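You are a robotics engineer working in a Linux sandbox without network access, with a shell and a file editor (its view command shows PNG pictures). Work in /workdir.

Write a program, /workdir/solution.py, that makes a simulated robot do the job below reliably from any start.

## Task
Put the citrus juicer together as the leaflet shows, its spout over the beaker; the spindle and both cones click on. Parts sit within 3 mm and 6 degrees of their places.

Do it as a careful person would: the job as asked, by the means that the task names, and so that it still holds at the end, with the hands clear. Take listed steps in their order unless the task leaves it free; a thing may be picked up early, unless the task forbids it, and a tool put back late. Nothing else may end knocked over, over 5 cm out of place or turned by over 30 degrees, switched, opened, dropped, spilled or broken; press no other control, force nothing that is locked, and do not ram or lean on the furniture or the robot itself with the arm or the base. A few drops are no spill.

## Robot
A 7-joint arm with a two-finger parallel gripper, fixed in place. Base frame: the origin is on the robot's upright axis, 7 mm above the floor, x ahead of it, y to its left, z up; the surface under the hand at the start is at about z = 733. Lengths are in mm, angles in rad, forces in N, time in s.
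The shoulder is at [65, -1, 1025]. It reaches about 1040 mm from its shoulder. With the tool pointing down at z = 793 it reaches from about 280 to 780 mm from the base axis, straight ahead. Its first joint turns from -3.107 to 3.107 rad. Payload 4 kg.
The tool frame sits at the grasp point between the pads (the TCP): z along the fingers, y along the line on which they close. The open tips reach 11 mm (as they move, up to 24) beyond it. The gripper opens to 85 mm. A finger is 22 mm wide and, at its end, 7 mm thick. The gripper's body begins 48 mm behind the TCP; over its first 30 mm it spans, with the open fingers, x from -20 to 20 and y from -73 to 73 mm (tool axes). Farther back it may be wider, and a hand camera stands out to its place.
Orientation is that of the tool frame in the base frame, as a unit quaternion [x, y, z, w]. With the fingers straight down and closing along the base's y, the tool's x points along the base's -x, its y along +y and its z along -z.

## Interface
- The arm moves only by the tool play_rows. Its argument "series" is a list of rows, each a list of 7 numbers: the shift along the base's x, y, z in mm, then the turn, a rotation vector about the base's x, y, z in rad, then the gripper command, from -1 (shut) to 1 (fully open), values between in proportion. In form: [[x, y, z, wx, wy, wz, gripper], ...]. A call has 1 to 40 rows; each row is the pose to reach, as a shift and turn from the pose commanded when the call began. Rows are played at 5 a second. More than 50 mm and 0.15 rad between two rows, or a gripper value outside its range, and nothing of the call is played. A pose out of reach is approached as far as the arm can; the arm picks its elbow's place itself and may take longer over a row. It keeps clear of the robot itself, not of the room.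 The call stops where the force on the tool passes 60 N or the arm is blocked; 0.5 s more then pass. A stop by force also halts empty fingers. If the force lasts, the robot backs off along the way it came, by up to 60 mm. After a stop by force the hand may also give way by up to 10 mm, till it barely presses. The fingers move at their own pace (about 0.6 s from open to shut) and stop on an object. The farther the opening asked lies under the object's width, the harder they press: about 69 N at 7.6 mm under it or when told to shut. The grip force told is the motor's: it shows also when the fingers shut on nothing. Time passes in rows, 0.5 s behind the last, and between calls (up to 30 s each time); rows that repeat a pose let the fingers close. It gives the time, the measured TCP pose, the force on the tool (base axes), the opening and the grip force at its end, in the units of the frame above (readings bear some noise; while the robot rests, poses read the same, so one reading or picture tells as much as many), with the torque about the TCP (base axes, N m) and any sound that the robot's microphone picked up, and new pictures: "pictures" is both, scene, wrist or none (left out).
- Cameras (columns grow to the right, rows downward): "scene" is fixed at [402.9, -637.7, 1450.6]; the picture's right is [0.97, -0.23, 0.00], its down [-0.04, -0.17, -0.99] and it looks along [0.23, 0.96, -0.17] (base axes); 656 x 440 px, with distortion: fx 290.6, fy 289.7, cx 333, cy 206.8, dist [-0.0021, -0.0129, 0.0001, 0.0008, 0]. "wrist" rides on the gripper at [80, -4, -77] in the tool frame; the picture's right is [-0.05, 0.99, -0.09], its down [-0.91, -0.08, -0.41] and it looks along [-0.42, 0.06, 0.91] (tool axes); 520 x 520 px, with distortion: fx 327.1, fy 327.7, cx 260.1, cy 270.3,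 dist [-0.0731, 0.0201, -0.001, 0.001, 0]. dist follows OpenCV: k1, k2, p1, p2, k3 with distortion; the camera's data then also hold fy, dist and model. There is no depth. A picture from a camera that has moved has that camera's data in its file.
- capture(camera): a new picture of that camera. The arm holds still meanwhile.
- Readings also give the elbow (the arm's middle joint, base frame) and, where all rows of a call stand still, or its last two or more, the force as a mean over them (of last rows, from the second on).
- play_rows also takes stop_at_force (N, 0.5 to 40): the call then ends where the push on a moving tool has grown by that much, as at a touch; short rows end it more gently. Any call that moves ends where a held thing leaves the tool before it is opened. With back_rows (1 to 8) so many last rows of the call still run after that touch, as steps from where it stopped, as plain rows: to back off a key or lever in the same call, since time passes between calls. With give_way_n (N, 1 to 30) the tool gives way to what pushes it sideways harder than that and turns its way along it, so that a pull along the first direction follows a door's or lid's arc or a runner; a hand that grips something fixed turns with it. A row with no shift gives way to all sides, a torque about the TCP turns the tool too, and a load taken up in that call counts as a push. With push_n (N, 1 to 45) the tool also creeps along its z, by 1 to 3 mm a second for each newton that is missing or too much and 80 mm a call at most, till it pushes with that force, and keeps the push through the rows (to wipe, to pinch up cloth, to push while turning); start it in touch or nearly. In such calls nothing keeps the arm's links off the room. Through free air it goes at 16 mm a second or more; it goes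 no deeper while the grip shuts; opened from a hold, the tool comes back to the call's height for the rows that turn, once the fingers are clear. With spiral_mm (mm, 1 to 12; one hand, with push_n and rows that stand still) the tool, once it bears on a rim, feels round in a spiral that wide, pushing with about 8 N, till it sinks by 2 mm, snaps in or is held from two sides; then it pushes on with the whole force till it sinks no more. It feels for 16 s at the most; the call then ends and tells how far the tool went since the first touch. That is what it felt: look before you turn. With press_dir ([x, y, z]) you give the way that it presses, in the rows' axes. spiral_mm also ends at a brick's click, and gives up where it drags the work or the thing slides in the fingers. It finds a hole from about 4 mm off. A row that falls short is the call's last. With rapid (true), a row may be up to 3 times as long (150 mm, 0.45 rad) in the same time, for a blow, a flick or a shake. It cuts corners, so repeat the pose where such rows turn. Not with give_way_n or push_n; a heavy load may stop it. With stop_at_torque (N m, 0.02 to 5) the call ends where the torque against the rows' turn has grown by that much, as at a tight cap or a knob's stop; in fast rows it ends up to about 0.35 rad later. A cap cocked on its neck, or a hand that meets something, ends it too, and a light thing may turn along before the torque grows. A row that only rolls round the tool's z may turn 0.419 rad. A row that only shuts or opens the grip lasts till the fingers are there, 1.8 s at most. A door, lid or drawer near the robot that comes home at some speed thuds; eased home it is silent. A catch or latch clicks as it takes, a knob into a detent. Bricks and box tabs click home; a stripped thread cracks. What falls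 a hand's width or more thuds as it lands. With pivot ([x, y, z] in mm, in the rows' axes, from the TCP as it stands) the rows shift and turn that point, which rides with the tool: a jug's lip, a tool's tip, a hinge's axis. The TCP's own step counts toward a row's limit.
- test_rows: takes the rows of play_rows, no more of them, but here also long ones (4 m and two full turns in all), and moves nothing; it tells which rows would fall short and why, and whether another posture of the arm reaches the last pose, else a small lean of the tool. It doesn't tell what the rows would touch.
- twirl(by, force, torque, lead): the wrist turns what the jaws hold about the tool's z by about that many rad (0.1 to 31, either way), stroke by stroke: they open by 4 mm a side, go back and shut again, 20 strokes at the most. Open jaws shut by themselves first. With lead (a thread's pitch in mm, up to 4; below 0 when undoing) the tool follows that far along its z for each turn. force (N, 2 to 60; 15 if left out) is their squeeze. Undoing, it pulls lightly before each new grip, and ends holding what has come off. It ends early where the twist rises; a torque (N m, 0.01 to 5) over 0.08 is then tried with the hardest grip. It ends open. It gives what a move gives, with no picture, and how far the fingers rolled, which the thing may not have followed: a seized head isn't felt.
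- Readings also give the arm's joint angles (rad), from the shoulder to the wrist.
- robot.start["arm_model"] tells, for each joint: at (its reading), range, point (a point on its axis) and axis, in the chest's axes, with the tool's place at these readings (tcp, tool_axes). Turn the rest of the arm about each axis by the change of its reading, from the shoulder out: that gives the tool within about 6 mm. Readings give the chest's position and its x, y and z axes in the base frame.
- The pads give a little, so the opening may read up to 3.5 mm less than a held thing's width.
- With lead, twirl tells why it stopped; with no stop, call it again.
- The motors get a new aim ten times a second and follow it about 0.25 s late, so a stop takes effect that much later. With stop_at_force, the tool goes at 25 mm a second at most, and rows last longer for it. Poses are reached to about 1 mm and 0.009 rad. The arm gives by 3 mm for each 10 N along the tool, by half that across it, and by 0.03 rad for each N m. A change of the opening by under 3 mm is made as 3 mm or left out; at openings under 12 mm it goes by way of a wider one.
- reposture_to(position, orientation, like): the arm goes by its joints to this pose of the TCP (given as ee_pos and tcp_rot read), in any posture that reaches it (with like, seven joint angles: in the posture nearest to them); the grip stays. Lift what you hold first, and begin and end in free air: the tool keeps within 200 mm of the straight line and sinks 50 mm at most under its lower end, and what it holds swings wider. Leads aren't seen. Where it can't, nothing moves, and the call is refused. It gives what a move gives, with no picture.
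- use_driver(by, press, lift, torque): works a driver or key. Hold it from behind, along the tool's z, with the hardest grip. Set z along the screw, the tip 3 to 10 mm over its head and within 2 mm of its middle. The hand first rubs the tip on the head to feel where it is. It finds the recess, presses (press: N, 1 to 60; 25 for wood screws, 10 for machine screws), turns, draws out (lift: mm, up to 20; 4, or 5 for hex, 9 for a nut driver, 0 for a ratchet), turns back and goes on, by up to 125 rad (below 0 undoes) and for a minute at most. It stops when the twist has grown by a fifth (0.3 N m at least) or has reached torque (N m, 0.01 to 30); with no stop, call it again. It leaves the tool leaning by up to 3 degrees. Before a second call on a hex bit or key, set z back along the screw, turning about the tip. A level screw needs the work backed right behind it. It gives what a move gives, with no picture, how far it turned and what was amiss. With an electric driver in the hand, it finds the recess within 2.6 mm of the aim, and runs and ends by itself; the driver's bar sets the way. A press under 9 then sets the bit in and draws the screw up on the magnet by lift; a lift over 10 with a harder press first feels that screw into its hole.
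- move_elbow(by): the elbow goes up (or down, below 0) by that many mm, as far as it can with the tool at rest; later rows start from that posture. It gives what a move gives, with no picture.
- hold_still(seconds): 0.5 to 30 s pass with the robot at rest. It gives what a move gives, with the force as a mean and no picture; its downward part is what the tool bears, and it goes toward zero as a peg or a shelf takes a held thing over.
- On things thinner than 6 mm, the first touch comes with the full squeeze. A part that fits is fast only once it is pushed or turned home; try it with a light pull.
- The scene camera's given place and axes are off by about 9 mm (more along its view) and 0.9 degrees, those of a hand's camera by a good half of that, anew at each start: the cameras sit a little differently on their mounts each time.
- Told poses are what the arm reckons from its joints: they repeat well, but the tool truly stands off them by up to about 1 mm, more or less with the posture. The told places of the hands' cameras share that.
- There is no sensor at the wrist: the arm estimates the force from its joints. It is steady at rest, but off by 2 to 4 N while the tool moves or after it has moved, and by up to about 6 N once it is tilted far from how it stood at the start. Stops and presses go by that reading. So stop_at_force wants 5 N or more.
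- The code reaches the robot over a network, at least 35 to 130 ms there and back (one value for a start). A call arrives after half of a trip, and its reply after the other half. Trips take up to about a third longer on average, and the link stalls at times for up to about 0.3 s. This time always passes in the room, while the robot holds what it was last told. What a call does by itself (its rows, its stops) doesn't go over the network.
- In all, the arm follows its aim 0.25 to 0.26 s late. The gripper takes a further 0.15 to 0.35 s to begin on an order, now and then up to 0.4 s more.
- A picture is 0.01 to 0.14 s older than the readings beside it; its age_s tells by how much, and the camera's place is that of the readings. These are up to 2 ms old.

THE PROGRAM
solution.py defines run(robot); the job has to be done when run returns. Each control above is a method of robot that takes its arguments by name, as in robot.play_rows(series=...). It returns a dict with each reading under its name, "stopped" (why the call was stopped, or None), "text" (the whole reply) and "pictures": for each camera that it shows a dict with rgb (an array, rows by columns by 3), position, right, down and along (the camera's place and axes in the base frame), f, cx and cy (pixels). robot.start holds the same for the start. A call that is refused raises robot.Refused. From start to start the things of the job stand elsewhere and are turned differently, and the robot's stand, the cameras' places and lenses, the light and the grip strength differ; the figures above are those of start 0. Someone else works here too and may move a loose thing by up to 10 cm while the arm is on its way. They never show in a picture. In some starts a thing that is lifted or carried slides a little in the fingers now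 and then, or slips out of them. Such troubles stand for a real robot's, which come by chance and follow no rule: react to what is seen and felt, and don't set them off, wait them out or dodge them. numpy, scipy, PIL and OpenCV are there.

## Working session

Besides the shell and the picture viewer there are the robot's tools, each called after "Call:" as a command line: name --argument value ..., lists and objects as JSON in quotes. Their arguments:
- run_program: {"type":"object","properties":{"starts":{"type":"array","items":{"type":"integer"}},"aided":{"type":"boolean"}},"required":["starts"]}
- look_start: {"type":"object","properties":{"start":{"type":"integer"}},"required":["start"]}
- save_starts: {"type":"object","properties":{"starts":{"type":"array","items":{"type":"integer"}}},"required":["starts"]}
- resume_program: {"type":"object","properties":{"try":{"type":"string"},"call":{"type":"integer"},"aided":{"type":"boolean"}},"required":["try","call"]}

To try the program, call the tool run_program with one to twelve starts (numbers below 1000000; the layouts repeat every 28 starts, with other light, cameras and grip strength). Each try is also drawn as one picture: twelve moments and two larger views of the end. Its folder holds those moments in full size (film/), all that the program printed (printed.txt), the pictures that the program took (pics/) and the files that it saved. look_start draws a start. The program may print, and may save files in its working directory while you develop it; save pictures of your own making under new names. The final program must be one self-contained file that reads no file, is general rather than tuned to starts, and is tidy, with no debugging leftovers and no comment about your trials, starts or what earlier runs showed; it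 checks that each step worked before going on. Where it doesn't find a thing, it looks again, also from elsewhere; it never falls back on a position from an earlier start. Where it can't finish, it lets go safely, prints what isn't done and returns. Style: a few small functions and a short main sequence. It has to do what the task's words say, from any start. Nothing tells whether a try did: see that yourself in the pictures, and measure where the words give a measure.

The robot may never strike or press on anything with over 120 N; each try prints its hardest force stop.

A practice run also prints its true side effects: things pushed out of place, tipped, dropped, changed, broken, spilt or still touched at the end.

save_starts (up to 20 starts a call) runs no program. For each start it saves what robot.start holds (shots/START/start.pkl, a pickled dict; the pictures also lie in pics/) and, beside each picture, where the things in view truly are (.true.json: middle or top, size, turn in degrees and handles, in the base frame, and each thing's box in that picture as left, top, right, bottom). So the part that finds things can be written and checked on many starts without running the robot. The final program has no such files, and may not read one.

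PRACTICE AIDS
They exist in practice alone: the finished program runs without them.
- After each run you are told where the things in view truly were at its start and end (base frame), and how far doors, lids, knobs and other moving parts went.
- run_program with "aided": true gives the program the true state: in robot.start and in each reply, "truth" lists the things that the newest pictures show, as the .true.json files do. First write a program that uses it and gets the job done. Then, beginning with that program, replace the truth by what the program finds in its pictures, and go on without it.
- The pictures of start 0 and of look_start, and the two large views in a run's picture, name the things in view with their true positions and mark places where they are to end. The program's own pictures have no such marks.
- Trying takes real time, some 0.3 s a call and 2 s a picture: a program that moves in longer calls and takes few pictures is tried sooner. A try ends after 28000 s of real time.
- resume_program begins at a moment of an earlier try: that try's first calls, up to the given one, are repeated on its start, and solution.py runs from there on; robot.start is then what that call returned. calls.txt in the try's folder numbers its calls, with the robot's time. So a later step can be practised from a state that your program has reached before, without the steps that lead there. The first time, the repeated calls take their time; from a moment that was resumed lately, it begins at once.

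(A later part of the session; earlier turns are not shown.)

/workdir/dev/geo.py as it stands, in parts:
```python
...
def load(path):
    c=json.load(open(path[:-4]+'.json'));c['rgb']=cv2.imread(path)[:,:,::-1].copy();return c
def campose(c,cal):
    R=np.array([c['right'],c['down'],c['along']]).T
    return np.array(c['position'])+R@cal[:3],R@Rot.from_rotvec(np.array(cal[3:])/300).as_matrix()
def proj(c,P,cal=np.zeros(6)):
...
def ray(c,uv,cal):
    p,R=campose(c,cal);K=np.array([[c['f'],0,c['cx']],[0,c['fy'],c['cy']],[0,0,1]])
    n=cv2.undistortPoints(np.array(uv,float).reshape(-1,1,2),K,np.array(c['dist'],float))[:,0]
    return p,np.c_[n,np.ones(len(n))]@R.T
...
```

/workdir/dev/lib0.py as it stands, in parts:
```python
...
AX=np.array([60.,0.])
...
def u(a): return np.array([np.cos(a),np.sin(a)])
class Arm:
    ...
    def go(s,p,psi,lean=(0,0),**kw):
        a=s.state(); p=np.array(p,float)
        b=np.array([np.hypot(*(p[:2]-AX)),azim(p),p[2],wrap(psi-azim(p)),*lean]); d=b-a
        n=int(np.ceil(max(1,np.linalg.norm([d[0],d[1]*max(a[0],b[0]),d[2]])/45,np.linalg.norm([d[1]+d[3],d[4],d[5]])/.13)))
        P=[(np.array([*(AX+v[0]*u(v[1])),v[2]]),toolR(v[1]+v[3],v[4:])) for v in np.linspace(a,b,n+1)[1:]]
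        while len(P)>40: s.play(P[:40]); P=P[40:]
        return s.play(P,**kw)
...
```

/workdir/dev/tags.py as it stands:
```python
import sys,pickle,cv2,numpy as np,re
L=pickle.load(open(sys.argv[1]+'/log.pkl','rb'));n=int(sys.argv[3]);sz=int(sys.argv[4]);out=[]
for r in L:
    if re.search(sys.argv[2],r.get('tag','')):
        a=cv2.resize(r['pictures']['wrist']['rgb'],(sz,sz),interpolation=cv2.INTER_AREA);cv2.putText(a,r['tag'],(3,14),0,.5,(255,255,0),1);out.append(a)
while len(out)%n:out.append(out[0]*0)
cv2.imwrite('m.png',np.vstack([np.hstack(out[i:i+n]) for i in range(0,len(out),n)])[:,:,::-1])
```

Call:
run_program --starts '[100,101,102,103,104,105,106,107]' --aided true

```text
start 100: the program ran to its end; ended at 68 s after 31 calls; force stops 0; side effects: none; picture: runs/009_start100/film.png
truly, at the start (base frame, mm): juicer base middle [347.0, -447.0, 797.0], turned -115.0 degrees; drip dish middle [186.0, -332.0, 747.0], turned 105.0 degrees; juice beaker middle [223.0, -541.0, 772.0], turned 106.0 degrees; seal ring middle [438.0, -388.0, 744.0], turned -104.0 degrees; spouted juice bowl middle [201.0, -796.0, 768.0], turned 13.0 degrees; pulp strainer middle [428.0, -182.0, 752.0], turned -54.0 degrees; pulp paddle middle [189.0, -682.0, 746.0], turned 27.0 degrees; dust cover middle [620.0, -242.0, 782.0], turned -133.0 degrees; drive spindle middle [27.0, -480.0, 784.0], turned 88.0 degrees; small lime cone middle [350.0, -610.0, 760.0], turned 160.0 degrees; large orange cone middle [428.0, -575.0, 767.0], turned -117.0 degrees; spindle block middle [27.0, -480.0, 753.0], turned -144.0 degrees
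truly, at the end (base frame, mm): juicer base middle [347.0, -447.0, 797.0], turned -115.0 degrees; drip dish middle [186.0, -332.0, 747.0], turned 105.0 degrees; juice beaker middle [223.0, -541.0, 772.0], turned 106.0 degrees; seal ring middle [438.0, -388.0, 744.0], turned -104.0 degrees; spouted juice bowl middle [201.0, -796.0, 768.0], turned 13.0 degrees; pulp strainer middle [428.0, -182.0, 752.0], turned -54.0 degrees; pulp paddle middle [189.0, -682.0, 746.0], turned 27.0 degrees; dust cover middle [620.0, -242.0, 782.0], turned -133.0 degrees; drive spindle middle [27.0, -480.0, 784.0], turned 88.0 degrees; small lime cone middle [350.0, -610.0, 760.0], turned 160.0 degrees; large orange cone middle [428.0, -575.0, 767.0], turned -117.0 degrees; spindle block middle [27.0, -480.0, 753.0], turned -144.0 degrees; juicer leaflet middle [552.0, -664.0, 872.0], turned -132.0 degrees
truly, parts that move: pizza box inner wall turns from 90 (shut) to 0 (open) degrees: 0 at the start, 0 to 0 on the way, 0 at the end; pizza box wall top turns from 90 (shut) to 0 (open) degrees: -0 at the start, -0 to -0 on the way, -0 at the end; pizza box left front ear turns from 90 (shut) to 0 (open) degrees: -0 at the start, -0 to -0 on the way, -0 at the end; pizza box front wall turns from 90 (shut) to 0 (open) degrees: -0 at the start, -0 to -0 on the way, -0 at the end; pizza box left side turns from 90 (shut) to 0 (open) degrees: 0 at the start, 0 to 0 on the way, 0 at the end
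STOP [19.1  6.4 -0.3] None ["out of reach, approached as far as the arm can: row 6 (row 6: the arm would meet the robot's body; short by 21.0 mm and 0.052 rad)"]
[-0.396, 0.166, 0.646, 2.4, 0.904, -0.157, -0.906]

start 101: the program ran to its end; ended at 66 s after 30 calls; force stops 0; side effects: none; picture: runs/009_start101/film.png
truly, at the start (base frame, mm): juicer base middle [472.0, 373.0, 810.0], turned 140.0 degrees; drip dish middle [604.0, 141.0, 758.0], turned -129.0 degrees; juice beaker middle [607.0, 381.0, 784.0], turned -138.0 degrees; seal ring middle [315.0, 280.0, 755.0], turned 36.0 degrees; spouted juice bowl middle [345.0, 597.0, 780.0], turned 91.0 degrees; pulp strainer middle [188.0, 389.0, 763.0], turned -1.0 degrees; pulp paddle middle [727.0, 179.0, 757.0], turned -146.0 degrees; dust cover middle [818.0, 329.0, 794.0], turned 69.0 degrees; drive spindle middle [599.0, 243.0, 796.0], turned -64.0 degrees; small lime cone middle [579.0, 496.0, 771.0], turned 91.0 degrees; large orange cone middle [687.0, 44.0, 779.0], turned 56.0 degrees; pizza box inner wall middle [56.0, 570.0, 751.0], turned to 0.0 degrees (shut 90.0, open 0.0); pizza box left front ear middle [-46.0, 503.0, 751.0], turned to -0.0 degrees (shut 90.0, open 0.0); pizza box wall top middle [33.0, 584.0, 751.0], turned to -0.0 degrees (shut 90.0, open 0.0)
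truly, at the end (base frame, mm): juicer base middle [472.0, 373.0, 810.0], turned 140.0 degrees; drip dish middle [604.0, 141.0, 758.0], turned -129.0 degrees; juice beaker middle [607.0, 381.0, 784.0], turned -138.0 degrees; seal ring middle [315.0, 280.0, 755.0], turned 36.0 degrees; spouted juice bowl middle [345.0, 597.0, 780.0], turned 91.0 degrees; pulp strainer middle [188.0, 389.0, 763.0], turned -1.0 degrees; pulp paddle middle [727.0, 179.0, 757.0], turned -146.0 degrees; dust cover middle [818.0, 329.0, 794.0], turned 69.0 degrees; drive spindle middle [599.0, 243.0, 796.0], turned -64.0 degrees; small lime cone middle [579.0, 496.0, 771.0], turned 91.0 degrees; large orange cone middle [687.0, 44.0, 779.0], turned 56.0 degrees; spindle block middle [599.0, 243.0, 764.0], turned -27.0 degrees
truly, parts that move: pizza box inner wall turns from 90 (shut) to 0 (open) degrees: 0 at the start, 0 to 0 on the way, 0 at the end; pizza box left front ear turns from 90 (shut) to 0 (open) degrees: -0 at the start, -0 to -0 on the way, -0 at the end; pizza box wall top turns from 90 (shut) to 0 (open) degrees: -0 at the start, -0 to -0 on the way, -0 at the end; pizza box front wall turns from 90 (shut) to 0 (open) degrees: -0 at the start, -0 to -0 on the way, -0 at the end; pizza box right front ear turns from 90 (shut) to 0 (open) degrees: -0 at the start, -0 to -0 on the way, -0 at the end; pizza box left side turns from 90 (shut) to 0 (open) degrees: 0 at the start, 0 to 0 on the way, 0 at the end
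STOP [11.1  3.  -0.5] None ["out of reach, approached as far as the arm can: row 6 (row 6: the arm would meet the robot's body; short by 12.0 mm and 0.035 rad)"]
STOP [-506.8  119.4  126.3] None ["out of reach, approached as far as the arm can: row 3 (row 3: the arm would meet the robot's body; short by 17.0 mm and 0.035 rad)"]
[1.316, 0.061, 0.579, 2.532, 0.12, -0.148, -0.152]

start 102: the program ran to its end; ended at 68 s after 30 calls; force stops 0; side effects: none; picture: runs/009_start102/film.png
truly, at the start (base frame, mm): juicer base middle [246.0, 563.0, 807.0], turned 153.0 degrees; drip dish middle [156.0, 321.0, 753.0], turned 121.0 degrees; juice beaker middle [424.0, 348.0, 780.0], turned 67.0 degrees; seal ring middle [254.0, 298.0, 749.0], turned 1.0 degrees; spouted juice bowl middle [592.0, 604.0, 775.0], turned 42.0 degrees; pulp strainer middle [-84.0, 372.0, 758.0], turned 169.0 degrees; pulp paddle middle [560.0, 340.0, 752.0], turned -86.0 degrees; dust cover middle [-10.0, 570.0, 791.0], turned -114.0 degrees; drive spindle middle [579.0, 463.0, 793.0], turned 41.0 degrees; small lime cone middle [217.0, 383.0, 767.0], turned -119.0 degrees; large orange cone middle [424.0, 441.0, 774.0], turned -133.0 degrees; spindle block middle [579.0, 463.0, 759.0], turned 6.0 degrees; feeding flower middle [745.0, 398.0, 759.0], turned -153.0 degrees
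truly, at the end (base frame, mm): juicer base middle [246.0, 563.0, 807.0], turned 153.0 degrees; drip dish middle [156.0, 321.0, 753.0], turned 121.0 degrees; juice beaker middle [424.0, 348.0, 780.0], turned 67.0 degrees; seal ring middle [254.0, 298.0, 749.0], turned 1.0 degrees; spouted juice bowl middle [592.0, 604.0, 775.0], turned 42.0 degrees; pulp strainer middle [-84.0, 372.0, 758.0], turned 169.0 degrees; pulp paddle middle [560.0, 340.0, 752.0], turned -86.0 degrees; dust cover middle [-10.0, 570.0, 791.0], turned -114.0 degrees; drive spindle middle [579.0, 463.0, 793.0], turned 41.0 degrees; small lime cone middle [217.0, 383.0, 767.0], turned -119.0 degrees; large orange cone middle [424.0, 441.0, 774.0], turned -133.0 degrees; juicer leaflet middle [247.0, 820.0, 877.0], turned 2.0 degrees; spindle block middle [579.0, 463.0, 759.0], turned 6.0 degrees
truly, parts that move: pizza box inner wall turns from 90 (shut) to 0 (open) degrees: 0 at the start, 0 to 0 on the way, 0 at the end; pizza box wall top turns from 90 (shut) to 0 (open) degrees: -0 at the start, -0 to -0 on the way, -0 at the end; pizza box front wall turns from 90 (shut) to 0 (open) degrees: -0 at the start, -0 to -0 on the way, -0 at the end; pizza box right front ear turns from 90 (shut) to 0 (open) degrees: -0 at the start, -0 to -0 on the way, -0 at the end; pizza box left front ear turns from 90 (shut) to 0 (open) degrees: -0 at the start, -0 to -0 on the way, -0 at the end
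STOP [22.4  6.9 -0.3] None ["out of reach, approached as far as the arm can: row 6 (row 6: the arm would meet the robot's body; short by 24.0 mm and 0.052 rad)"]
STOP [-332.2 -102.4  127.9] None ["out of reach, approached as far as the arm can: row 2 (row 2: the arm would meet the robot's body; short by 12.0 mm and 0.07 rad)"]
[2.014, 0.14, 0.77, 2.48, 0.511, -0.164, -0.56]

start 103: the program ran to its end; ended at 74 s after 30 calls; force stops 0; side effects: none; picture: runs/009_start103/film.png
truly, at the start (base frame, mm): juicer base middle [669.0, 157.0, 794.0], turned -99.0 degrees; drip dish middle [551.0, 335.0, 746.0], turned 165.0 degrees; juice beaker middle [498.0, -110.0, 770.0], turned -149.0 degrees; seal ring middle [483.0, 183.0, 743.0], turned 147.0 degrees; spouted juice bowl middle [712.0, -176.0, 766.0], turned -109.0 degrees; pulp strainer middle [656.0, 524.0, 750.0], turned 50.0 degrees; pulp paddle middle [461.0, 20.0, 745.0], turned 17.0 degrees; dust cover middle [731.0, 305.0, 780.0], turned -100.0 degrees; drive spindle middle [676.0, 15.0, 782.0], turned -46.0 degrees; small lime cone middle [829.0, 101.0, 758.0], turned 63.0 degrees; large orange cone middle [458.0, 102.0, 765.0], turned -143.0 degrees
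truly, at the end (base frame, mm): juicer base middle [669.0, 157.0, 794.0], turned -99.0 degrees; drip dish middle [551.0, 335.0, 746.0], turned 165.0 degrees; juice beaker middle [498.0, -110.0, 770.0], turned -149.0 degrees; seal ring middle [483.0, 183.0, 743.0], turned 147.0 degrees; spouted juice bowl middle [712.0, -176.0, 766.0], turned -109.0 degrees; pulp strainer middle [656.0, 524.0, 750.0], turned 50.0 degrees; pulp paddle middle [461.0, 20.0, 745.0], turned 17.0 degrees; dust cover middle [731.0, 305.0, 780.0], turned -100.0 degrees; drive spindle middle [676.0, 15.0, 782.0], turned -46.0 degrees; small lime cone middle [829.0, 101.0, 758.0], turned 63.0 degrees; large orange cone middle [458.0, 102.0, 765.0], turned -143.0 degrees; spindle block middle [676.0, 15.0, 751.0], turned -91.0 degrees; juicer leaflet middle [971.0, 57.0, 870.0], turned -97.0 degrees
STOP [10.5  3.4 -0.2] None ["out of reach, approached as far as the arm can: row 6 (row 6: the arm would meet the robot's body; short by 12.0 mm and 0.035 rad)"]
STOP [-748.1  336.8  127. ] None ["out of reach, approached as far as the arm can: row 3 (row 3: the arm would meet the robot's body; short by 7.0 mm and 0.0 rad)"]
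[0.25, 0.333, 0.019, 2.1, -0.166, 0.014, 0.155]

start 104: the program ran to its end; ended at 60 s after 30 calls; force stops 0; side effects: none; picture: runs/009_start104/film.png
truly, at the start (base frame, mm): juicer base middle [230.0, 552.0, 793.0], turned -158.0 degrees; drip dish middle [420.0, 359.0, 746.0], turned 47.0 degrees; juice beaker middle [594.0, 414.0, 769.0], turned 109.0 degrees; seal ring middle [278.0, 369.0, 743.0], turned -8.0 degrees; spouted juice bowl middle [-8.0, 583.0, 765.0], turned -114.0 degrees; pulp strainer middle [77.0, 428.0, 750.0], turned 23.0 degrees; pulp paddle middle [369.0, 718.0, 745.0], turned -129.0 degrees; dust cover middle [534.0, 713.0, 779.0], turned -60.0 degrees; drive spindle middle [488.0, 516.0, 780.0], turned 71.0 degrees; small lime cone middle [468.0, 443.0, 758.0], turned -80.0 degrees; large orange cone middle [372.0, 563.0, 764.0], turned 164.0 degrees; spindle block middle [488.0, 516.0, 751.0], turned -10.0 degrees
truly, at the end (base frame, mm): juicer base middle [230.0, 552.0, 793.0], turned -158.0 degrees; drip dish middle [420.0, 359.0, 746.0], turned 47.0 degrees; juice beaker middle [594.0, 414.0, 769.0], turned 109.0 degrees; seal ring middle [278.0, 369.0, 743.0], turned -8.0 degrees; spouted juice bowl middle [-8.0, 583.0, 765.0], turned -114.0 degrees; pulp strainer middle [77.0, 428.0, 750.0], turned 23.0 degrees; pulp paddle middle [369.0, 718.0, 745.0], turned -129.0 degrees; dust cover middle [534.0, 713.0, 779.0], turned -60.0 degrees; drive spindle middle [488.0, 516.0, 780.0], turned 71.0 degrees; small lime cone middle [468.0, 443.0, 758.0], turned -80.0 degrees; large orange cone middle [372.0, 563.0, 764.0], turned 164.0 degrees; spindle block middle [488.0, 516.0, 751.0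], turned -10.0 degrees
STOP [ 1.473e+02 -4.710e+01 -1.000e-01] None ["out of reach, approached as far as the arm can: row 2 (row 2: the arm would meet the robot's body; short by 12.0 mm and 0.035 rad)"]
STOP [359.3 -23.3   0.4] None ["out of reach, approached as far as the arm can: row 1 (row 1: the arm would meet the robot's body; short by 36.0 mm and 0.087 rad)"]
[1.333, 0.134, 0.103, 2.386, 0.141, -0.077, -0.15]

start 105: the program ran to its end; ended at 64 s after 30 calls; force stops 0; side effects: none; picture: runs/009_start105/film.png
truly, at the start (base frame, mm): juicer base middle [399.0, 497.0, 793.0], turned 26.0 degrees; drip dish middle [634.0, 285.0, 746.0], turned -54.0 degrees; juice beaker middle [534.0, 460.0, 770.0], turned 145.0 degrees; seal ring middle [310.0, 269.0, 744.0], turned 108.0 degrees; spouted juice bowl middle [776.0, 474.0, 766.0], turned 120.0 degrees; pulp strainer middle [143.0, 339.0, 751.0], turned 153.0 degrees; pulp paddle middle [461.0, 303.0, 745.0], turned -94.0 degrees; dust cover middle [188.0, 568.0, 779.0], turned 103.0 degrees; drive spindle middle [574.0, 356.0, 781.0], turned 177.0 degrees; small lime cone middle [544.0, 254.0, 759.0], turned -128.0 degrees; large orange cone middle [716.0, 266.0, 765.0], turned -109.0 degrees; spindle block middle [574.0, 356.0, 752.0], turned -44.0 degrees
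truly, at the end (base frame, mm): juicer base middle [399.0, 497.0, 793.0], turned 26.0 degrees; drip dish middle [634.0, 285.0, 746.0], turned -54.0 degrees; juice beaker middle [534.0, 460.0, 770.0], turned 145.0 degrees; seal ring middle [310.0, 269.0, 744.0], turned 108.0 degrees; spouted juice bowl middle [776.0, 474.0, 766.0], turned 120.0 degrees; pulp strainer middle [143.0, 339.0, 751.0], turned 153.0 degrees; pulp paddle middle [461.0, 303.0, 745.0], turned -94.0 degrees; dust cover middle [188.0, 568.0, 779.0], turned 103.0 degrees; drive spindle middle [574.0, 356.0, 781.0], turned 177.0 degrees; small lime cone middle [544.0, 254.0, 759.0], turned -128.0 degrees; large orange cone middle [716.0, 266.0, 765.0], turned -109.0 degrees; spindle block middle [574.0, 356.0, 752.0], turned -44.0 degrees; juicer leaflet middle [537.0, 743.0, 871.0], turned -4.0 degrees
truly, parts that move: pizza box inner wall turns from 90 (shut) to 0 (open) degrees: 0 at the start, 0 to 0 on the way, 0 at the end; pizza box wall top turns from 90 (shut) to 0 (open) degrees: -0 at the start, -0 to -0 on the way, -0 at the end; pizza box front wall turns from 90 (shut) to 0 (open) degrees: -0 at the start, -0 to -0 on the way, -0 at the end; pizza box right front ear turns from 90 (shut) to 0 (open) degrees: -0 at the start, -0 to -0 on the way, -0 at the end; pizza box left front ear turns from 90 (shut) to 0 (open) degrees: -0 at the start, -0 to -0 on the way, -0 at the end
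STOP [23.   7.1  0.1] None ["out of reach, approached as far as the arm can: row 6 (row 6: the arm would meet the robot's body; short by 24.0 mm and 0.052 rad)"]
STOP [-436.4  -92.4  132.4] None ["out of reach, approached as far as the arm can: row 2 (row 2: the arm would meet the robot's body; short by 14.0 mm and 0.052 rad)"]
[0.937, 0.279, -0.047, 2.143, -0.637, 0.023, 0.674]

start 106: the program ran to its end; ended at 63 s after 30 calls; force stops 0; side effects: none; picture: runs/009_start106/film.png
truly, at the start (base frame, mm): juicer base middle [615.0, 318.0, 802.0], turned -92.0 degrees; drip dish middle [448.0, 211.0, 754.0], turned -80.0 degrees; juice beaker middle [444.0, 371.0, 778.0], turned 117.0 degrees; seal ring middle [740.0, 137.0, 751.0], turned -147.0 degrees; spouted juice bowl middle [739.0, -7.0, 774.0], turned 34.0 degrees; pulp strainer middle [525.0, 590.0, 759.0], turned 25.0 degrees; pulp paddle middle [479.0, 104.0, 753.0], turned 135.0 degrees; dust cover middle [732.0, 520.0, 787.0], turned 29.0 degrees; drive spindle middle [580.0, 55.0, 789.0], turned -132.0 degrees; small lime cone middle [779.0, 288.0, 767.0], turned -31.0 degrees; large orange cone middle [594.0, 186.0, 773.0], turned -1.0 degrees
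truly, at the end (base frame, mm): juicer base middle [615.0, 318.0, 802.0], turned -92.0 degrees; drip dish middle [448.0, 211.0, 754.0], turned -80.0 degrees; juice beaker middle [444.0, 371.0, 778.0], turned 117.0 degrees; seal ring middle [740.0, 137.0, 751.0], turned -147.0 degrees; spouted juice bowl middle [739.0, -7.0, 774.0], turned 34.0 degrees; pulp strainer middle [525.0, 590.0, 759.0], turned 25.0 degrees; pulp paddle middle [479.0, 104.0, 753.0], turned 135.0 degrees; dust cover middle [732.0, 520.0, 787.0], turned 29.0 degrees; drive spindle middle [580.0, 55.0, 789.0], turned -132.0 degrees; small lime cone middle [779.0, 288.0, 767.0], turned -31.0 degrees; large orange cone middle [594.0, 186.0, 773.0], turned -1.0 degrees; spindle block middle [580.0, 55.0, 760.0], turned -93.0 degrees; juicer leaflet middle [959.0, 308.0, 879.0], turned -92.0 degrees
STOP [21.   7.  -0.1] None ["out of reach, approached as far as the arm can: row 6 (row 6: the arm would meet the robot's body; short by 22.0 mm and 0.052 rad)"]
STOP [-643.3  182.8  110.2] None ["out of reach, approached as far as the arm can: row 5 (row 5: the arm would meet the robot's body; short by 10.0 mm and 0.017 rad)"]
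[0.363, 0.346, -0.098, 2.091, -0.04, 0.014, 0.087]

start 107: the program ran to its end; ended at 69 s after 31 calls; force stops 0; side effects: none; picture: runs/009_start107/film.png
truly, at the start (base frame, mm): juicer base middle [261.0, 511.0, 797.0], turned 6.0 degrees; drip dish middle [252.0, 662.0, 747.0], turned -114.0 degrees; juice beaker middle [346.0, 691.0, 772.0], turned -94.0 degrees; seal ring middle [297.0, 374.0, 744.0], turned -153.0 degrees; spouted juice bowl middle [67.0, 576.0, 768.0], turned -16.0 degrees; pulp strainer middle [83.0, 382.0, 752.0], turned 85.0 degrees; pulp paddle middle [440.0, 461.0, 746.0], turned -100.0 degrees; dust cover middle [581.0, 610.0, 782.0], turned 135.0 degrees; drive spindle middle [363.0, 364.0, 784.0], turned 92.0 degrees; small lime cone middle [435.0, 628.0, 760.0], turned -115.0 degrees; large orange cone middle [588.0, 470.0, 767.0], turned -111.0 degrees; pizza box inner wall middle [-186.0, 423.0, 741.0], turned to 0.0 degrees (shut 90.0, open 0.0); pizza box wall top middle [-213.0, 420.0, 741.0], turned to -0.0 degrees (shut 90.0, open 0.0); pizza box left front ear middle [-225.0, 307.0, 741.0], turned to -0.0 degrees (shut 90.0, open 0.0); pizza box front wall middle [-240.0, 416.0, 741.0], turned to -0.0 degrees (shut 90.0, open 0.0); pizza box right front ear middle [-252.0, 526.0, 741.0], turned to -0.0 degrees (shut 90.0, open 0.0)
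truly, at the end (base frame, mm): juicer base middle [261.0, 511.0, 797.0], turned 6.0 degrees; drip dish middle [252.0, 662.0, 747.0], turned -114.0 degrees; juice beaker middle [346.0, 691.0, 772.0], turned -94.0 degrees; seal ring middle [297.0, 374.0, 744.0], turned -153.0 degrees; spouted juice bowl middle [67.0, 576.0, 768.0], turned -16.0 degrees; pulp strainer middle [83.0, 382.0, 752.0], turned 85.0 degrees; pulp paddle middle [440.0, 461.0, 746.0], turned -100.0 degrees; dust cover middle [581.0, 610.0, 782.0], turned 135.0 degrees; drive spindle middle [363.0, 364.0, 784.0], turned 92.0 degrees; small lime cone middle [435.0, 628.0, 760.0], turned -115.0 degrees; large orange cone middle [588.0, 470.0, 767.0], turned -111.0 degrees; spindle block middle [363.0, 364.0, 753.0], turned 23.0 degrees; juicer leaflet middle [234.0, 855.0, 872.0], turned 10.0 degrees
truly, parts that move: pizza box inner wall turns from 90 (shut) to 0 (open) degrees: 0 at the start, 0 to 0 on the way, 0 at the end; pizza box wall top turns from 90 (shut) to 0 (open) degrees: -0 at the start, -0 to -0 on the way, -0 at the end; pizza box left front ear turns from 90 (shut) to 0 (open) degrees: -0 at the start, -0 to -0 on the way, -0 at the end; pizza box front wall turns from 90 (shut) to 0 (open) degrees: -0 at the start, -0 to -0 on the way, -0 at the end; pizza box right front ear turns from 90 (shut) to 0 (open) degrees: -0 at the start, -0 to -0 on the way, -0 at the end
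STOP [22.4  7.3 -0.4] None ["out of reach, approached as far as the arm can: row 6 (row 6: the arm would meet the robot's body; short by 24.0 mm and 0.052 rad)"]
STOP [-329.7 -108.8  131.5] stopped in row 3: the arm was blocked (arm near the robot's body); the commanded pose is now the measured one []
[1.272, 0.194, 0.04, 2.274, 0.079, -0.026, -0.087]
```

```bash
cd /workdir/dev && cat > pole.py <<'E'
from geo import *
# pole centre-line pixels read off the montage (x0.75)
obs={3:[(1822-1476,165),(1968-1476,50)],4:[(400,612-330),(490,430-330)],9:[(848-492,853-660),(984-492,785-660)],12:[(342,1170-990),(440,990-990)],13:[(802-492,1143-990),(865-492,990-990)],7:[(1850-1476,507-330),(1968-1476,522-330)],6:[(1165-984,410-330),(1142-984,335-330)]}
N=[]
for s,uv in obs.items():
    c=pickle.load(open(f'../shots/{s}/start.pkl','rb'))['pictures']['scene'];p,d=ray(c,np.array(uv)/.75,np.zeros(6));n=np.cross(*d);n/=np.linalg.norm(n);N.append((n,p))
c=pickle.load(open(f'../shots/5/start.pkl','rb'))['pictures']['scene'];p,d=ray(c,np.array([(62,0),(115,160)])/.9,np.zeros(6));n=np.cross(*d);n/=np.linalg.norm(n);N.append((n,p))
for z in(800,1100,1400,1700):
    A_=np.array([n[:2] for n,p in N]);b=np.array([n@p-n[2]*z for n,p in N]);x=np.linalg.lstsq(A_,b)[0];print(z,x.round(),(A_@x-b).round())
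E
python3 pole.py; python3 tags.py ../runs/009_start103 'survey|cal' 5 300
```

```text
800 [-53. 142.] [ -0.  -5.  -7. -12. -22. -14.  54.  11.]
1100 [-51. 178.] [ -1.  32.  -8.  -3.  -1. -41.  24. -23.]
1400 [-50. 214.] [ -2.  69.  -9.   6.  19. -69.  -6. -56.]
1700 [-48. 250.] [ -2. 106. -10.  15.  40. -96. -37. -89.]
```

View /workdir/dev/m.png

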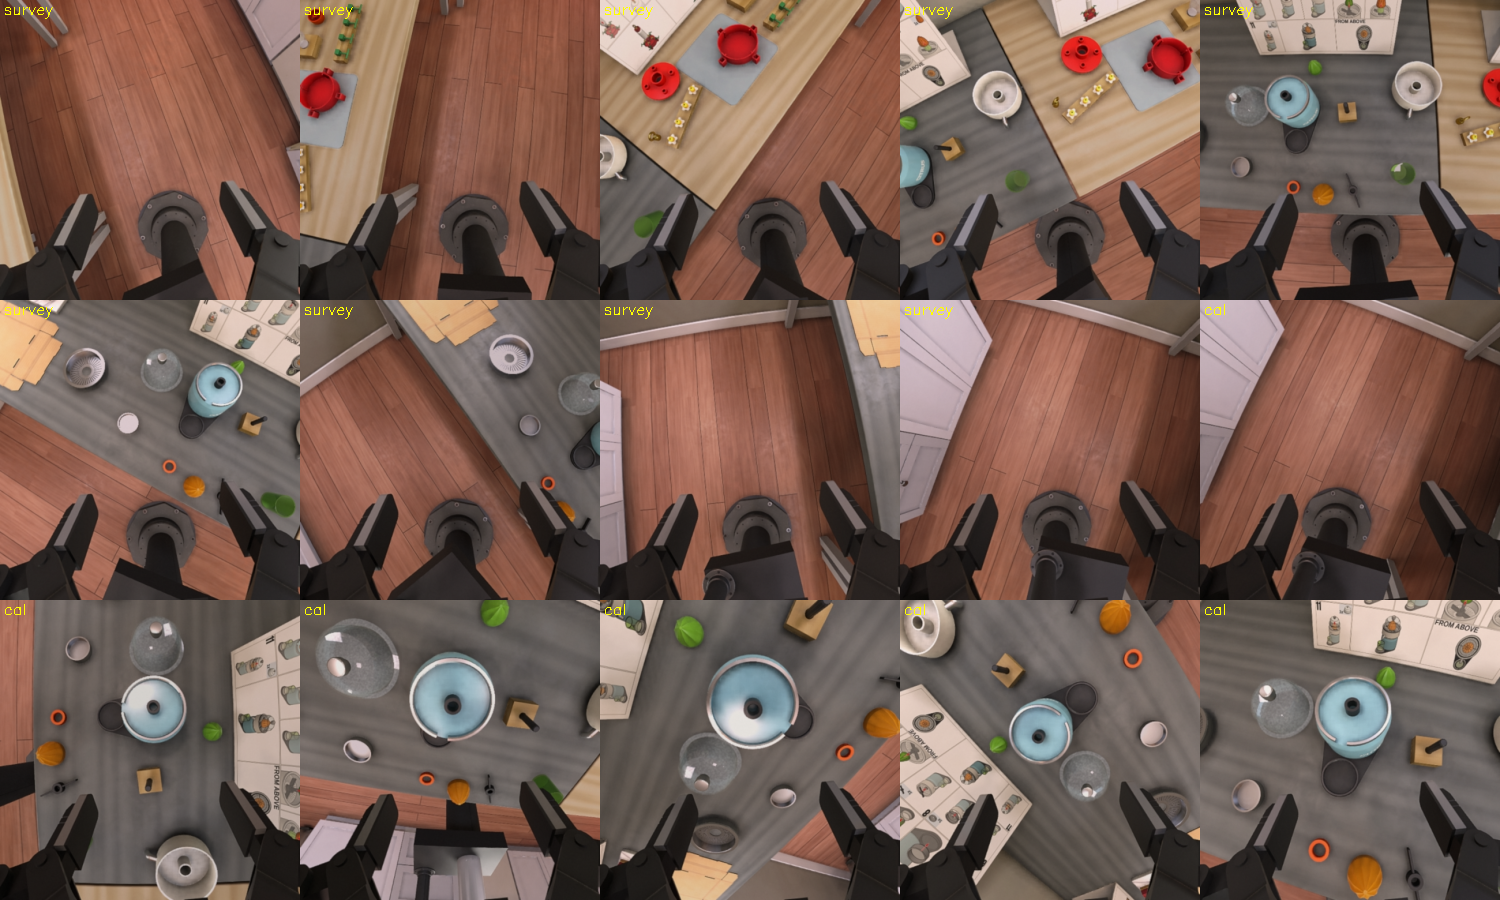

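```bash
cd /workdir && cat dev/lib0.py dev/aided1.py > solution.py; cat >> solution.py <<'E'
import re
def run(robot):
    a=Arm(robot); first=True
    for r in(260,330,400,500,620):
      for z in(1060,950,870):
        for th in(0,.4):
            if r<400 and th: continue
            f=np.radians(70); go(a,[*(AX+r*u(f)),z],f,th)
            F=np.radians(np.arange(72,150,2)); rows=[[float(v) for v in(*(np.r_[AX+r*u(g),z]-a.p),0,0,g-f,1)] for g in F]
            t=robot.test_rows(series=rows)
            if first: print({k:v for k,v in t.items() if k!='pictures'}); first=False
            m=re.search(r'rows? (\d+)',t['text']); print(r,z,th,m and 70+2*int(m[1]),end=' | ')
    print(robot.test_rows(series=[[0,0,10,0,0,0,1]]))
E
```

```text
(no output)
```

Call:
run_program --starts '[26]' --aided true

```text
start 26: the program ran to its end; ended at 42 s after 49 calls; force stops 0; side effects: none; picture: runs/010_start26/film.png
truly, at the start (base frame, mm): juicer base middle [662.0, 20.0, 806.0], turned -143.0 degrees; drip dish middle [834.0, 81.0, 757.0], turned 164.0 degrees; juice beaker middle [718.0, -190.0, 781.0], turned 42.0 degrees; seal ring middle [645.0, -181.0, 754.0], turned 143.0 degrees; spouted juice bowl middle [622.0, -341.0, 777.0], turned -39.0 degrees; pulp strainer middle [664.0, 312.0, 761.0], turned -141.0 degrees; pulp paddle middle [533.0, 125.0, 756.0], turned -178.0 degrees; dust cover middle [869.0, 205.0, 791.0], turned 27.0 degrees; drive spindle middle [446.0, -82.0, 793.0], turned 108.0 degrees; small lime cone middle [420.0, -180.0, 769.0], turned -132.0 degrees; large orange cone middle [571.0, -123.0, 776.0], turned -69.0 degrees; spindle block middle [446.0, -82.0, 762.0], turned -118.0 degrees; feeding flower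 middle [309.0, -336.0, 764.0], turned 105.0 degrees; hanging eye nut middle [470.0, -442.0, 769.0], turned 98.0 degrees; feeding flower middle [321.0, -382.0, 764.0], turned 105.0 degrees; flower block middle [327.0, -405.0, 755.0], turned -75.0 degrees
truly, at the end (base frame, mm): juicer base middle [662.0, 20.0, 806.0], turned -143.0 degrees; juice beaker middle [718.0, -190.0, 781.0], turned 42.0 degrees; seal ring middle [645.0, -181.0, 754.0], turned 143.0 degrees; spouted juice bowl middle [622.0, -341.0, 777.0], turned -39.0 degrees; pulp strainer middle [664.0, 312.0, 761.0], turned -141.0 degrees; pulp paddle middle [533.0, 125.0, 756.0], turned -178.0 degrees; drive spindle middle [446.0, -82.0, 793.0], turned 108.0 degrees; small lime cone middle [420.0, -180.0, 769.0], turned -132.0 degrees; large orange cone middle [571.0, -123.0, 776.0], turned -69.0 degrees
.0, 793.0], 'size': [12.0, 12.0, 80.0], 'yaw': 108.0, 'tilt': 0, 'foot_top_z': [753.0, 833.0]}, {'name': 'small lime cone', 'centre': [420.0, -180.0, 769.0], 'size': [41.0, 39.0, 41.0], 'yaw': -132.0, 'tilt': 0, 'foot_top_z': [749.0, 790.0]}, {'name': 'large orange cone', 'centre': [571.0, -123.0, 776.0], 'size': [57.0, 57.0, 55.0], 'yaw': -69.0, 'tilt': 0, 'foot_top_z': [749.0, 804.0]}]}
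260 1060 0 110 | 260 950 0 108 | 260 870 0 110 | 330 1060 0 None | 330 950 0 None | 330 870 0 None | 400 1060 0 None | 400 1060 0.4 110 | 400 950 0 None | 400 950 0.4 116 | 400 870 0 None | 400 870 0.4 116 | 500 1060 0 144 | 500 1060 0.4 None | 500 950 0 148 | 500 950 0.4 None | 500 870 0 146 | 500 870 0.4 None | 620 1060 0 124 | 620 1060 0.4 146 | 620 950 0 132 | 620 950 0.4 148 | 620 870 0 134 | 620 870 0.4 146 | {'stopped': None, 'text': 'every row is in reach', 'every row is in reach': '', 'truth': [{'name': 'juicer base', 'centre': [662.0, 20.0, 806.0], 'size': [118.0, 191.0, 114.0], 'yaw': -143.0, 'tilt': 0, 'foot_top_z': [749.0, 862.0]}, {'name': 'drip dish', 'centre': [834.0, 81.0, 757.0], 'size': [59.0, 59.0, 16.0], 'yaw': 164.0, 'tilt': 0, 'foot_top_z': [749.0, 764.0]}, {'name': 'juice beaker', 'centre': [718.0, -190.0, 781.0], 'size': [53.0, 52.0, 65.0], 'yaw': 42.0, 'tilt': 0, 'foot_top_z': [749.0, 813.0]}, {'name': 'seal ring', 'centre': [645.0, -181.0, 754.0], 'size': [35.0, 34.0, 10.0], 'yaw': 143.0, 'tilt': 0, 'foot_top_z': [749.0, 759.0]}, {'name': 'spouted juice bowl', 'centre': [622.0, -341.0, 777.0], 'size': [125.0, 155.0, 57.0], 'yaw': -39.0, 'tilt': 0, 'foot_top_z': [749.0, 806.0]}, {'name': 'pulp strainer', 'centre': [664.0, 312.0, 761.0], 'size': [129.0, 129.0, 25.0], 'yaw': -141.0, 'tilt': 0, 'foot_top_z': [749.0, 774.0]}, {'name': 'pulp paddle', 'centre': [533.0, 125.0, 756.0], 'size': [98.0, 25.0, 14.0], 'yaw': -178.0, 'tilt': 0, 'foot_top_z': [749.0, 762.0]}, {'name': 'dust cover', 'centre': [869.0, 205.0, 791.0], 'size': [125.0, 125.0, 84.0], 'yaw': 27.0, 'tilt': 0, 'foot_top_z': [749.0, 833.0]}, {'name': 'drive spindle', 'centre': [446.0, -82.0, 793.0], 'size': [12.0, 12.0, 80.0], 'yaw': 108.0, 'tilt': 0, 'foot_top_z': [753.0, 833.0]}, {'name':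 'small lime cone', 'centre': [420.0, -180.0, 769.0], 'size': [41.0, 39.0, 41.0], 'yaw': -132.0, 'tilt': 0, 'foot_top_z': [749.0, 790.0]}, {'name': 'large orange cone', 'centre': [571.0, -123.0, 776.0], 'size': [57.0, 57.0, 55.0], 'yaw': -69.0, 'tilt': 0, 'foot_top_z': [749.0, 804.0]}], 'pictures': {}}
```

```bash
mkdir -p /workdir/src && cd /workdir/src && cat > a_geometry.py <<'E'
"""Puts the citrus juicer together in the order of its leaflet.

Every part is modelled as solids of revolution and is found by matching their edges in
the hand camera's pictures. Lengths are in mm, angles in rad, poses are 4x4 matrices.
"""
from dataclasses import dataclass

import cv2
import numpy as np
from scipy.optimize import least_squares
from scipy.spatial.transform import Rotation

X, Y, UP = np.eye(3)


# ---------------------------------------------------------------- geometry

def pose_of(shift=(0, 0, 0), turn=(0, 0, 0)):
    pose = np.eye(4)
    pose[:3, :3] = cv2.Rodrigues(np.array(turn, float))[0]
    pose[:3, 3] = shift
    return pose


def placed_at(pose, position):
    return pose_of(position - pose[:3, 3]) @ pose


def turned(pose, turn, about=None):
    about = pose[:3, 3] if about is None else about
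    return pose_of(about, turn) @ pose_of(-about) @ pose


def apply(pose, points):
    return points @ pose[:3, :3].T + pose[:3, 3]


def turn_between(start, end):
    return Rotation.from_matrix(end[:3, :3] @ start[:3, :3].T).as_rotvec()


def swing(start, end):
    """The shortest turn that takes one unit vector to another."""
    normal = np.cross(start, end)
    sine = np.linalg.norm(normal)
    return normal / max(sine, 1e-9) * np.arctan2(sine, start @ end)


def level(heading):
    return np.array([np.cos(heading), np.sin(heading), np.zeros_like(heading)]).T


def heading_of(vector):
    return np.arctan2(vector[1], vector[0])


def wrap(angle):
    return (angle + np.pi) % (2 * np.pi) - np.pi


def all_round(count):
    return np.arange(count) * 2 * np.pi / count


def apart(one, other):
    return np.linalg.norm(one[:2, 3] - other[:2, 3])


def grid(half, step):
    """Level shifts that fill a square."""
    ticks = np.arange(-(half // step), half // step + 1) * step
    return np.array([(x, y, 0) for x in ticks for y in ticks], float)


E
cat > b_shapes.py <<'E'
# ---------------------------------------------------------------- the parts

class Solid:
    """A solid of revolution, given by its anticlockwise outline of (radius, height) corners."""

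    def __init__(self, corners, shift=(0, 0, 0), turn=(0, 0, 0)):
        self.pose = pose_of(shift, turn)
        self.inverse = np.linalg.inv(self.pose)
        self.corners = corners = np.array(corners, float)
        sides = np.roll(corners, -1, 0) - corners
        lengths = np.linalg.norm(sides, axis=1)
        slopes = sides / lengths[:, None]
        sharp = ((slopes * np.roll(slopes, 1, 0)).sum(1) < 0.7) & (corners[:, 0] > 1)
        self.creases = np.array([(r, z, angle) for r, z in corners[sharp]
                                 for angle in all_round(int(24 + r))]).reshape(-1, 3)
        self.wall = np.array([(*(corner + side * t), *slope)
                              for corner, side, slope, count in zip(corners, sides, slopes, lengths // 3)
                              for t in (np.arange(count) + 0.5) / max(count, 1)])
        section = cv2.fillPoly(np.zeros((260, 160), np.uint8), [np.int32(corners * 2 + (0.5, 4.5))], 1)
        self.section = cv2.erode(section, np.ones((3, 3))) > 0

    def contains(self, points):
        points = apply(self.inverse, points)
        rows = np.clip(points[..., 2] * 2 + 4.5, 0, 259).astype(int)
        columns = np.clip(np.hypot(points[..., 0], points[..., 1]) * 2 + 0.5, 0, 159).astype(int)
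        return self.section[rows, columns]

    def edges(self, eye):
        """Points and directions of the creases, and of the silhouette as seen from eye."""
        eye = apply(self.inverse, eye)
        r, z, dr, dz = self.wall.T
        cosine = (dz * r - dr * (z - eye[2])) / (dz * np.hypot(*eye[:2]) + 1e-9)
        r, z, dr, dz, cosine = np.c_[self.wall, cosine][(abs(cosine) < 1) & (r > 0)].T
        points, directions = [], []
        for side in (1, -1):
            outward = level(heading_of(eye) + side * np.arccos(cosine))
            points.append(outward * r[:, None] + UP * z[:, None])
            directions.append(outward * dr[:, None] + UP * dz[:, None])
        r, z, angle = self.creases.T
        points.append(level(angle) * r[:, None] + UP * z[:, None])
        directions.append(level(angle + np.pi / 2))
        return apply(self.pose, np.vstack(points)), np.vstack(directions) @ self.pose[:3, :3].T


class Shape:
    """Solids that are fixed to each other, at the nominal size."""

    def __init__(self, *solids):
        self.solids = solids
        self.hull = np.vstack([apply(solid.pose, level(all_round(16)) * r + UP * z)
                               for solid in solids for r, z in solid.corners])
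        self.radius, self.height = solids[0].corners.max(0)
        self.skin = np.vstack([level(all_round(7) + z) * r + UP * z for r, z, _, _ in solids[0].wall if r > 0])

    def in_sight(self, points, eye):
        rays = eye - points
        rays /= np.linalg.norm(rays, axis=1)[:, None]
        steps = points[:, None] + rays[:, None] * np.arange(1, 2 * self.radius + self.height, 1.5)[:, None]
        return ~np.any([solid.contains(steps).any(1) for solid in self.solids], axis=0)

    def edges(self, eye):
        points, directions = map(np.vstack, zip(*(solid.edges(eye) for solid in self.solids)))
        seen = self.in_sight(points, eye)
        return points[seen], directions[seen]


def rod(start, end, radius):
    along = np.subtract(end, start)
    length = np.linalg.norm(along)
    return Solid([(0, 0), (radius, 0), (radius, length), (0, length)], start, swing(UP, along / length))


E
cat > d_vision.py <<'E'
# ---------------------------------------------------------------- seeing

@dataclass
class Calibration:
    """What has to be measured at each start before parts can be told by their size."""
    mount: np.ndarray       # true pose of the hand camera in the frame of its told pose
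    scale: float = 1.0      # size of the parts against the nominal size
    table: float = 740.0    # height of the table top


class View:
    """One picture of the hand camera."""

    def __init__(self, picture, calibration):
        self.picture, self.calibration = picture, calibration
        self.told = np.eye(4)
        self.told[:3] = np.transpose([picture[key] for key in ("right", "down", "along", "position")])
        self.image = cv2.GaussianBlur(picture["rgb"].astype(np.float32), (0, 0), 0.7)
        self.free = np.pad(np.ones(np.subtract(self.image.shape[:2], 8), np.uint8), 4)
        slope = (cv2.Sobel(self.image, -1, 1, 0) + 1j * cv2.Sobel(self.image, -1, 0, 1)) / 8
        power, doubled = (abs(slope) ** 2).sum(2), (slope ** 2).sum(2)
        self.grain = max(np.sqrt(np.median(power)), 0.7)
        real, imaginary, power = (cv2.GaussianBlur(layer, (0, 0), 0.8)
                                  for layer in (doubled.real, doubled.imag, power))
        self.edge_field = (real + 1j * imaginary) / (power + (2.5 * self.grain) ** 2)

    def camera(self):
        return self.told @ self.calibration.mount

    def project(self, points):
        camera, lens = self.camera(), self.picture
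        local = (points - camera[:3, 3]) @ camera[:3, :3]
        depth = np.maximum(local[..., 2], 1)
        x, y = np.clip(local[..., 0] / depth, -3, 3), np.clip(local[..., 1] / depth, -3, 3)
        k1, k2, p1, p2, _ = lens["dist"]
        r2 = np.minimum(x * x + y * y, 2.5)
        radial = 1 + k1 * r2 + k2 * r2 * r2
        return np.stack([lens["f"] * (x * radial + 2 * p1 * x * y + p2 * (r2 + 2 * x * x)) + lens["cx"],
                         lens["fy"] * (y * radial + 2 * p2 * x * y + p1 * (r2 + 2 * y * y)) + lens["cy"]], -1)

    def pixels(self, pose, points):
        """Where points of a shape at that pose show in the picture."""
        return self.project(apply(pose, points * self.calibration.scale))

    def index(self, pixels):
        height, width = self.free.shape
        return (np.clip(pixels[..., 1] + 0.5, 0, height - 1).astype(int),
                np.clip(pixels[..., 0] + 0.5, 0, width - 1).astype(int))

    def shows(self, points):
        return self.free[self.index(self.project(points))] > 0

    def hide(self, points):
        """Leaves out the piece of the picture that a convex body covers."""
        outline = cv2.convexHull(np.int32(self.project(points)))
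        cv2.fillConvexPoly(self.free, outline, 0)
        cv2.polylines(self.free, [outline], True, 0, 7)

    def eye(self, pose):
        return apply(np.linalg.inv(pose), self.camera()[:3, 3]) / self.calibration.scale

    def outline(self, shape, pose):
        """The edge points of a shape that are in sight: in its frame, as pixels, and their normals."""
        points, directions = shape.edges(self.eye(pose))
        pixels = self.pixels(pose, points)
        normals = (self.pixels(pose, points + 0.1 * directions) - pixels)[:, ::-1] * (1, -1)
        return points, pixels, normals / (np.linalg.norm(normals, axis=1)[:, None] + 1e-9)

    def agreement(self, shape, pose, shifts):
        """For each shift of the pose: how much of the outline lies on like edges, and how much shows."""
        points, pixels, normals = self.outline(shape, pose)
        rates = np.array([self.pixels(pose_of(axis) @ pose, points) - pixels for axis in np.eye(3)])
        where = self.index(pixels + np.tensordot(shifts, rates, 1))
        free = self.free[where]
        votes = (self.edge_field[where] * (normals[:, 0] - 1j * normals[:, 1]) ** 2).real
        return (votes * free).mean(1), free.mean(1)

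    def pairs(self, shape, pose, reach):
        """Outline points with the picture's edge about within reach pixels, its normal and a weight."""
        points, pixels, normals = self.outline(shape, pose)
        offsets = np.arange(-2 * reach - 1, 2 * reach + 1.1, 0.5)
        lines = np.float32(pixels[:, None] + offsets[:, None] * normals[:, None])
        colours = cv2.remap(self.image, lines, None, cv2.INTER_CUBIC)
        slope = np.linalg.norm(colours[:, 2:] - colours[:, :-2], axis=2)
        before, here, after = slope[:, :-2], slope[:, 1:-1], slope[:, 2:]
        peaks = (here >= before) & (here > after) & (here > 2.5 * self.grain)
        merit = peaks * np.sqrt(here) * np.exp(-0.5 * (offsets[2:-2] / reach) ** 2)
        best = np.arange(len(points)), merit.argmax(1)
        bend = np.minimum(before[best] - 2 * here[best] + after[best], -1e-6)
        found = pixels + normals * (offsets[2:-2][best[1]] + (before[best] - after[best]) / bend / 4)[:, None]
        weights = here[best] / np.hypot(here[best], 6 * self.grain)
        keep = peaks.any(1) & (self.free[self.index(pixels)] > 0)
        return points[keep], found[keep], normals[keep], weights[keep]

    def misfit(self, pose, pairs):
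        """Distances in pixels between outline points and their edges, with outliers toned down."""
        points, found, normals, weights = pairs
        gaps = ((self.pixels(pose, points) - found) * normals).sum(1)
        return weights * np.sign(gaps) * np.sqrt(np.log1p((gaps / 0.5) ** 2))

    def colours(self, points):
        return np.log(self.image[self.index(self.project(points[self.shows(points)]))] + 8)


def search(shape, views, poses, shifts):
    """Each pose at its best shift, with a score of up to 1 for its edges; the best comes first."""
    found = []
    for pose in poses:
        hull = apply(pose, shape.hull)
        results = [view.agreement(shape, pose, shifts) for view in views if view.shows(hull).mean() > 0.15]
        if results:
            votes, shown = np.sum(results, axis=0)
            scores = votes / np.maximum(shown, 0.45)
            found.append((scores.max(), pose_of(shifts[scores.argmax()]) @ pose))
    return sorted(found, key=lambda entry: -entry[0])


def refine(shape, views, pose, slack, frame=None):
    """Fits a pose to the edges; slack is how far it may shift along and turn about frame's axes."""
    frame = pose_of(pose[:3, 3]) if frame is None else frame
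    start, steps = np.linalg.inv(frame) @ pose, np.zeros(6)

    def moved(steps):
        return frame @ pose_of(*(steps * slack).reshape(2, 3)) @ start

    def misfit(steps):
        return np.concatenate([2 * steps] + [view.misfit(moved(steps), pair) for view, pair in zip(views, pairs)])

    for reach in (3, 2, 1.5, 1):
        pairs = [view.pairs(shape, moved(steps), reach) for view in views]
        steps = least_squares(misfit, steps, method="lm", max_nfev=100).x
    return moved(steps)


E
cat > ../dev/prof.py <<'E'
import sys,pickle,glob,json
exec(''.join(open('../src/'+f).read() for f in('a_geometry.py','b_shapes.py','d_vision.py')))
from geo import load
cal=np.load('cal4.npy');C=Calibration(pose_of(cal[:3],cal[3:]/300),1.007,745.2)
def V(n): return View(load(f'../runs/005_start4/pics/{n:03d}_wrist.png'),C)
L={r['tag']:r for r in pickle.load(open('../runs/007_start4/log.pkl','rb'))}
def W(t): return View(L[t]['pictures']['wrist'],C)
exec(open('profs.py').read())
def P(x,y,a=0,z=0): return pose_of((x,y,C.table+z),UP*np.radians(a))
def draw(v,sh,pose,sz=380,skip=1):
    _,a,_=v.outline(sh,pose);m=(a.min(0)+a.max(0))/2;k=sz/2/(np.ptp(a,axis=0).max()/2+10)
    im=cv2.warpAffine(v.picture['rgb'],np.array([[k,0,sz/2-k*m[0]],[0,k,sz/2-k*m[1]]]),(sz,sz),flags=cv2.INTER_CUBIC);im=((im/255)**.7*255).astype(np.uint8)
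    for p in (a[::skip]-m)*k+sz/2: cv2.circle(im,tuple(np.round(p).astype(int)),1,(255,0,0),-1)
    return im
J=[(base,P(442.4,-209.2,-46),[V(3),W('drip dish hover'),V(69)]),(beaker,P(444,-633),[V(63),W('juice beaker near')]),(bowl,P(617.6,-19.2,-23),[V(23),W('spouted juice bowl near')]),(lime,P(662,-237),[W('small lime cone near'),V(3)]),(orange,P(548,-470),[V(42),W('large orange cone near')]),(cover,P(591,-614),[V(48),W('dust cover near')]),(paddle,P(453.8,-501,9),[V(60)]),(dish,P(292.5,-225.6),[V(10)])]
out=[]
for sh,p,vs in J:
    for v in vs:
        q=refine(sh,[v],p,np.array([1,1,.01,1e-4,1e-4,.01]));out.append(draw(v,sh,q))
cv2.imwrite('m.png',np.vstack([np.hstack(out[i:i+5]) for i in range(0,15,5)])[:,:,::-1])
E
cat > ../dev/profs.py <<'E'
base=Shape(Solid([(0,0),(60,0),(60,7),(58,7),(58,75),(55.5,98),(55.5,106),(51,106),(51,98),(11,98),(11,116),(7.2,116),(7.2,98),(0,98)]),
 Solid([(0,0),(37,0),(37,7),(34.5,7),(34.5,12),(31,12),(31,7),(0,7)],(98,0,0)))
dish=Shape(Solid([(0,0),(30,0),(30,16),(27,16),(27,4),(0,4)]))
beaker=Shape(Solid([(0,0),(25,0),(27,66),(25,66),(23,4),(0,4)]))
bowl=Shape(Solid([(12,10),(46,10),(46,0),(50,0),(50,10),(64,10),(64,58),(61,58),(61,14),(14.5,14),(14.5,42),(12,42)]),rod((64,0,20),(88,0,16),5))
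lime=Shape(Solid([(0,0),(21,0),(21,8),(18,20),(13,31),(6.5,39),(2,42),(0,42)]))
orange=Shape(Solid([(0,0),(29,0),(29,15),(25,30),(18,43),(9,52),(2.5,56),(0,56)]))
cover=Shape(Solid([(0,0),(56,0),(56,6),(64,6),(64,9),(56,9),(55,45),(48,56),(32,65),(12,69),(12,86),(0,86)]))
paddle=Shape(Solid([(7,0),(13,0),(13,14),(7,14)]),*[rod((14*a,y,12),(50*a,y,12),.01) for a in(1,-1) for y in(2,-2)])
E
cd ../dev && python3 prof.py
```

```text
(no output)
```

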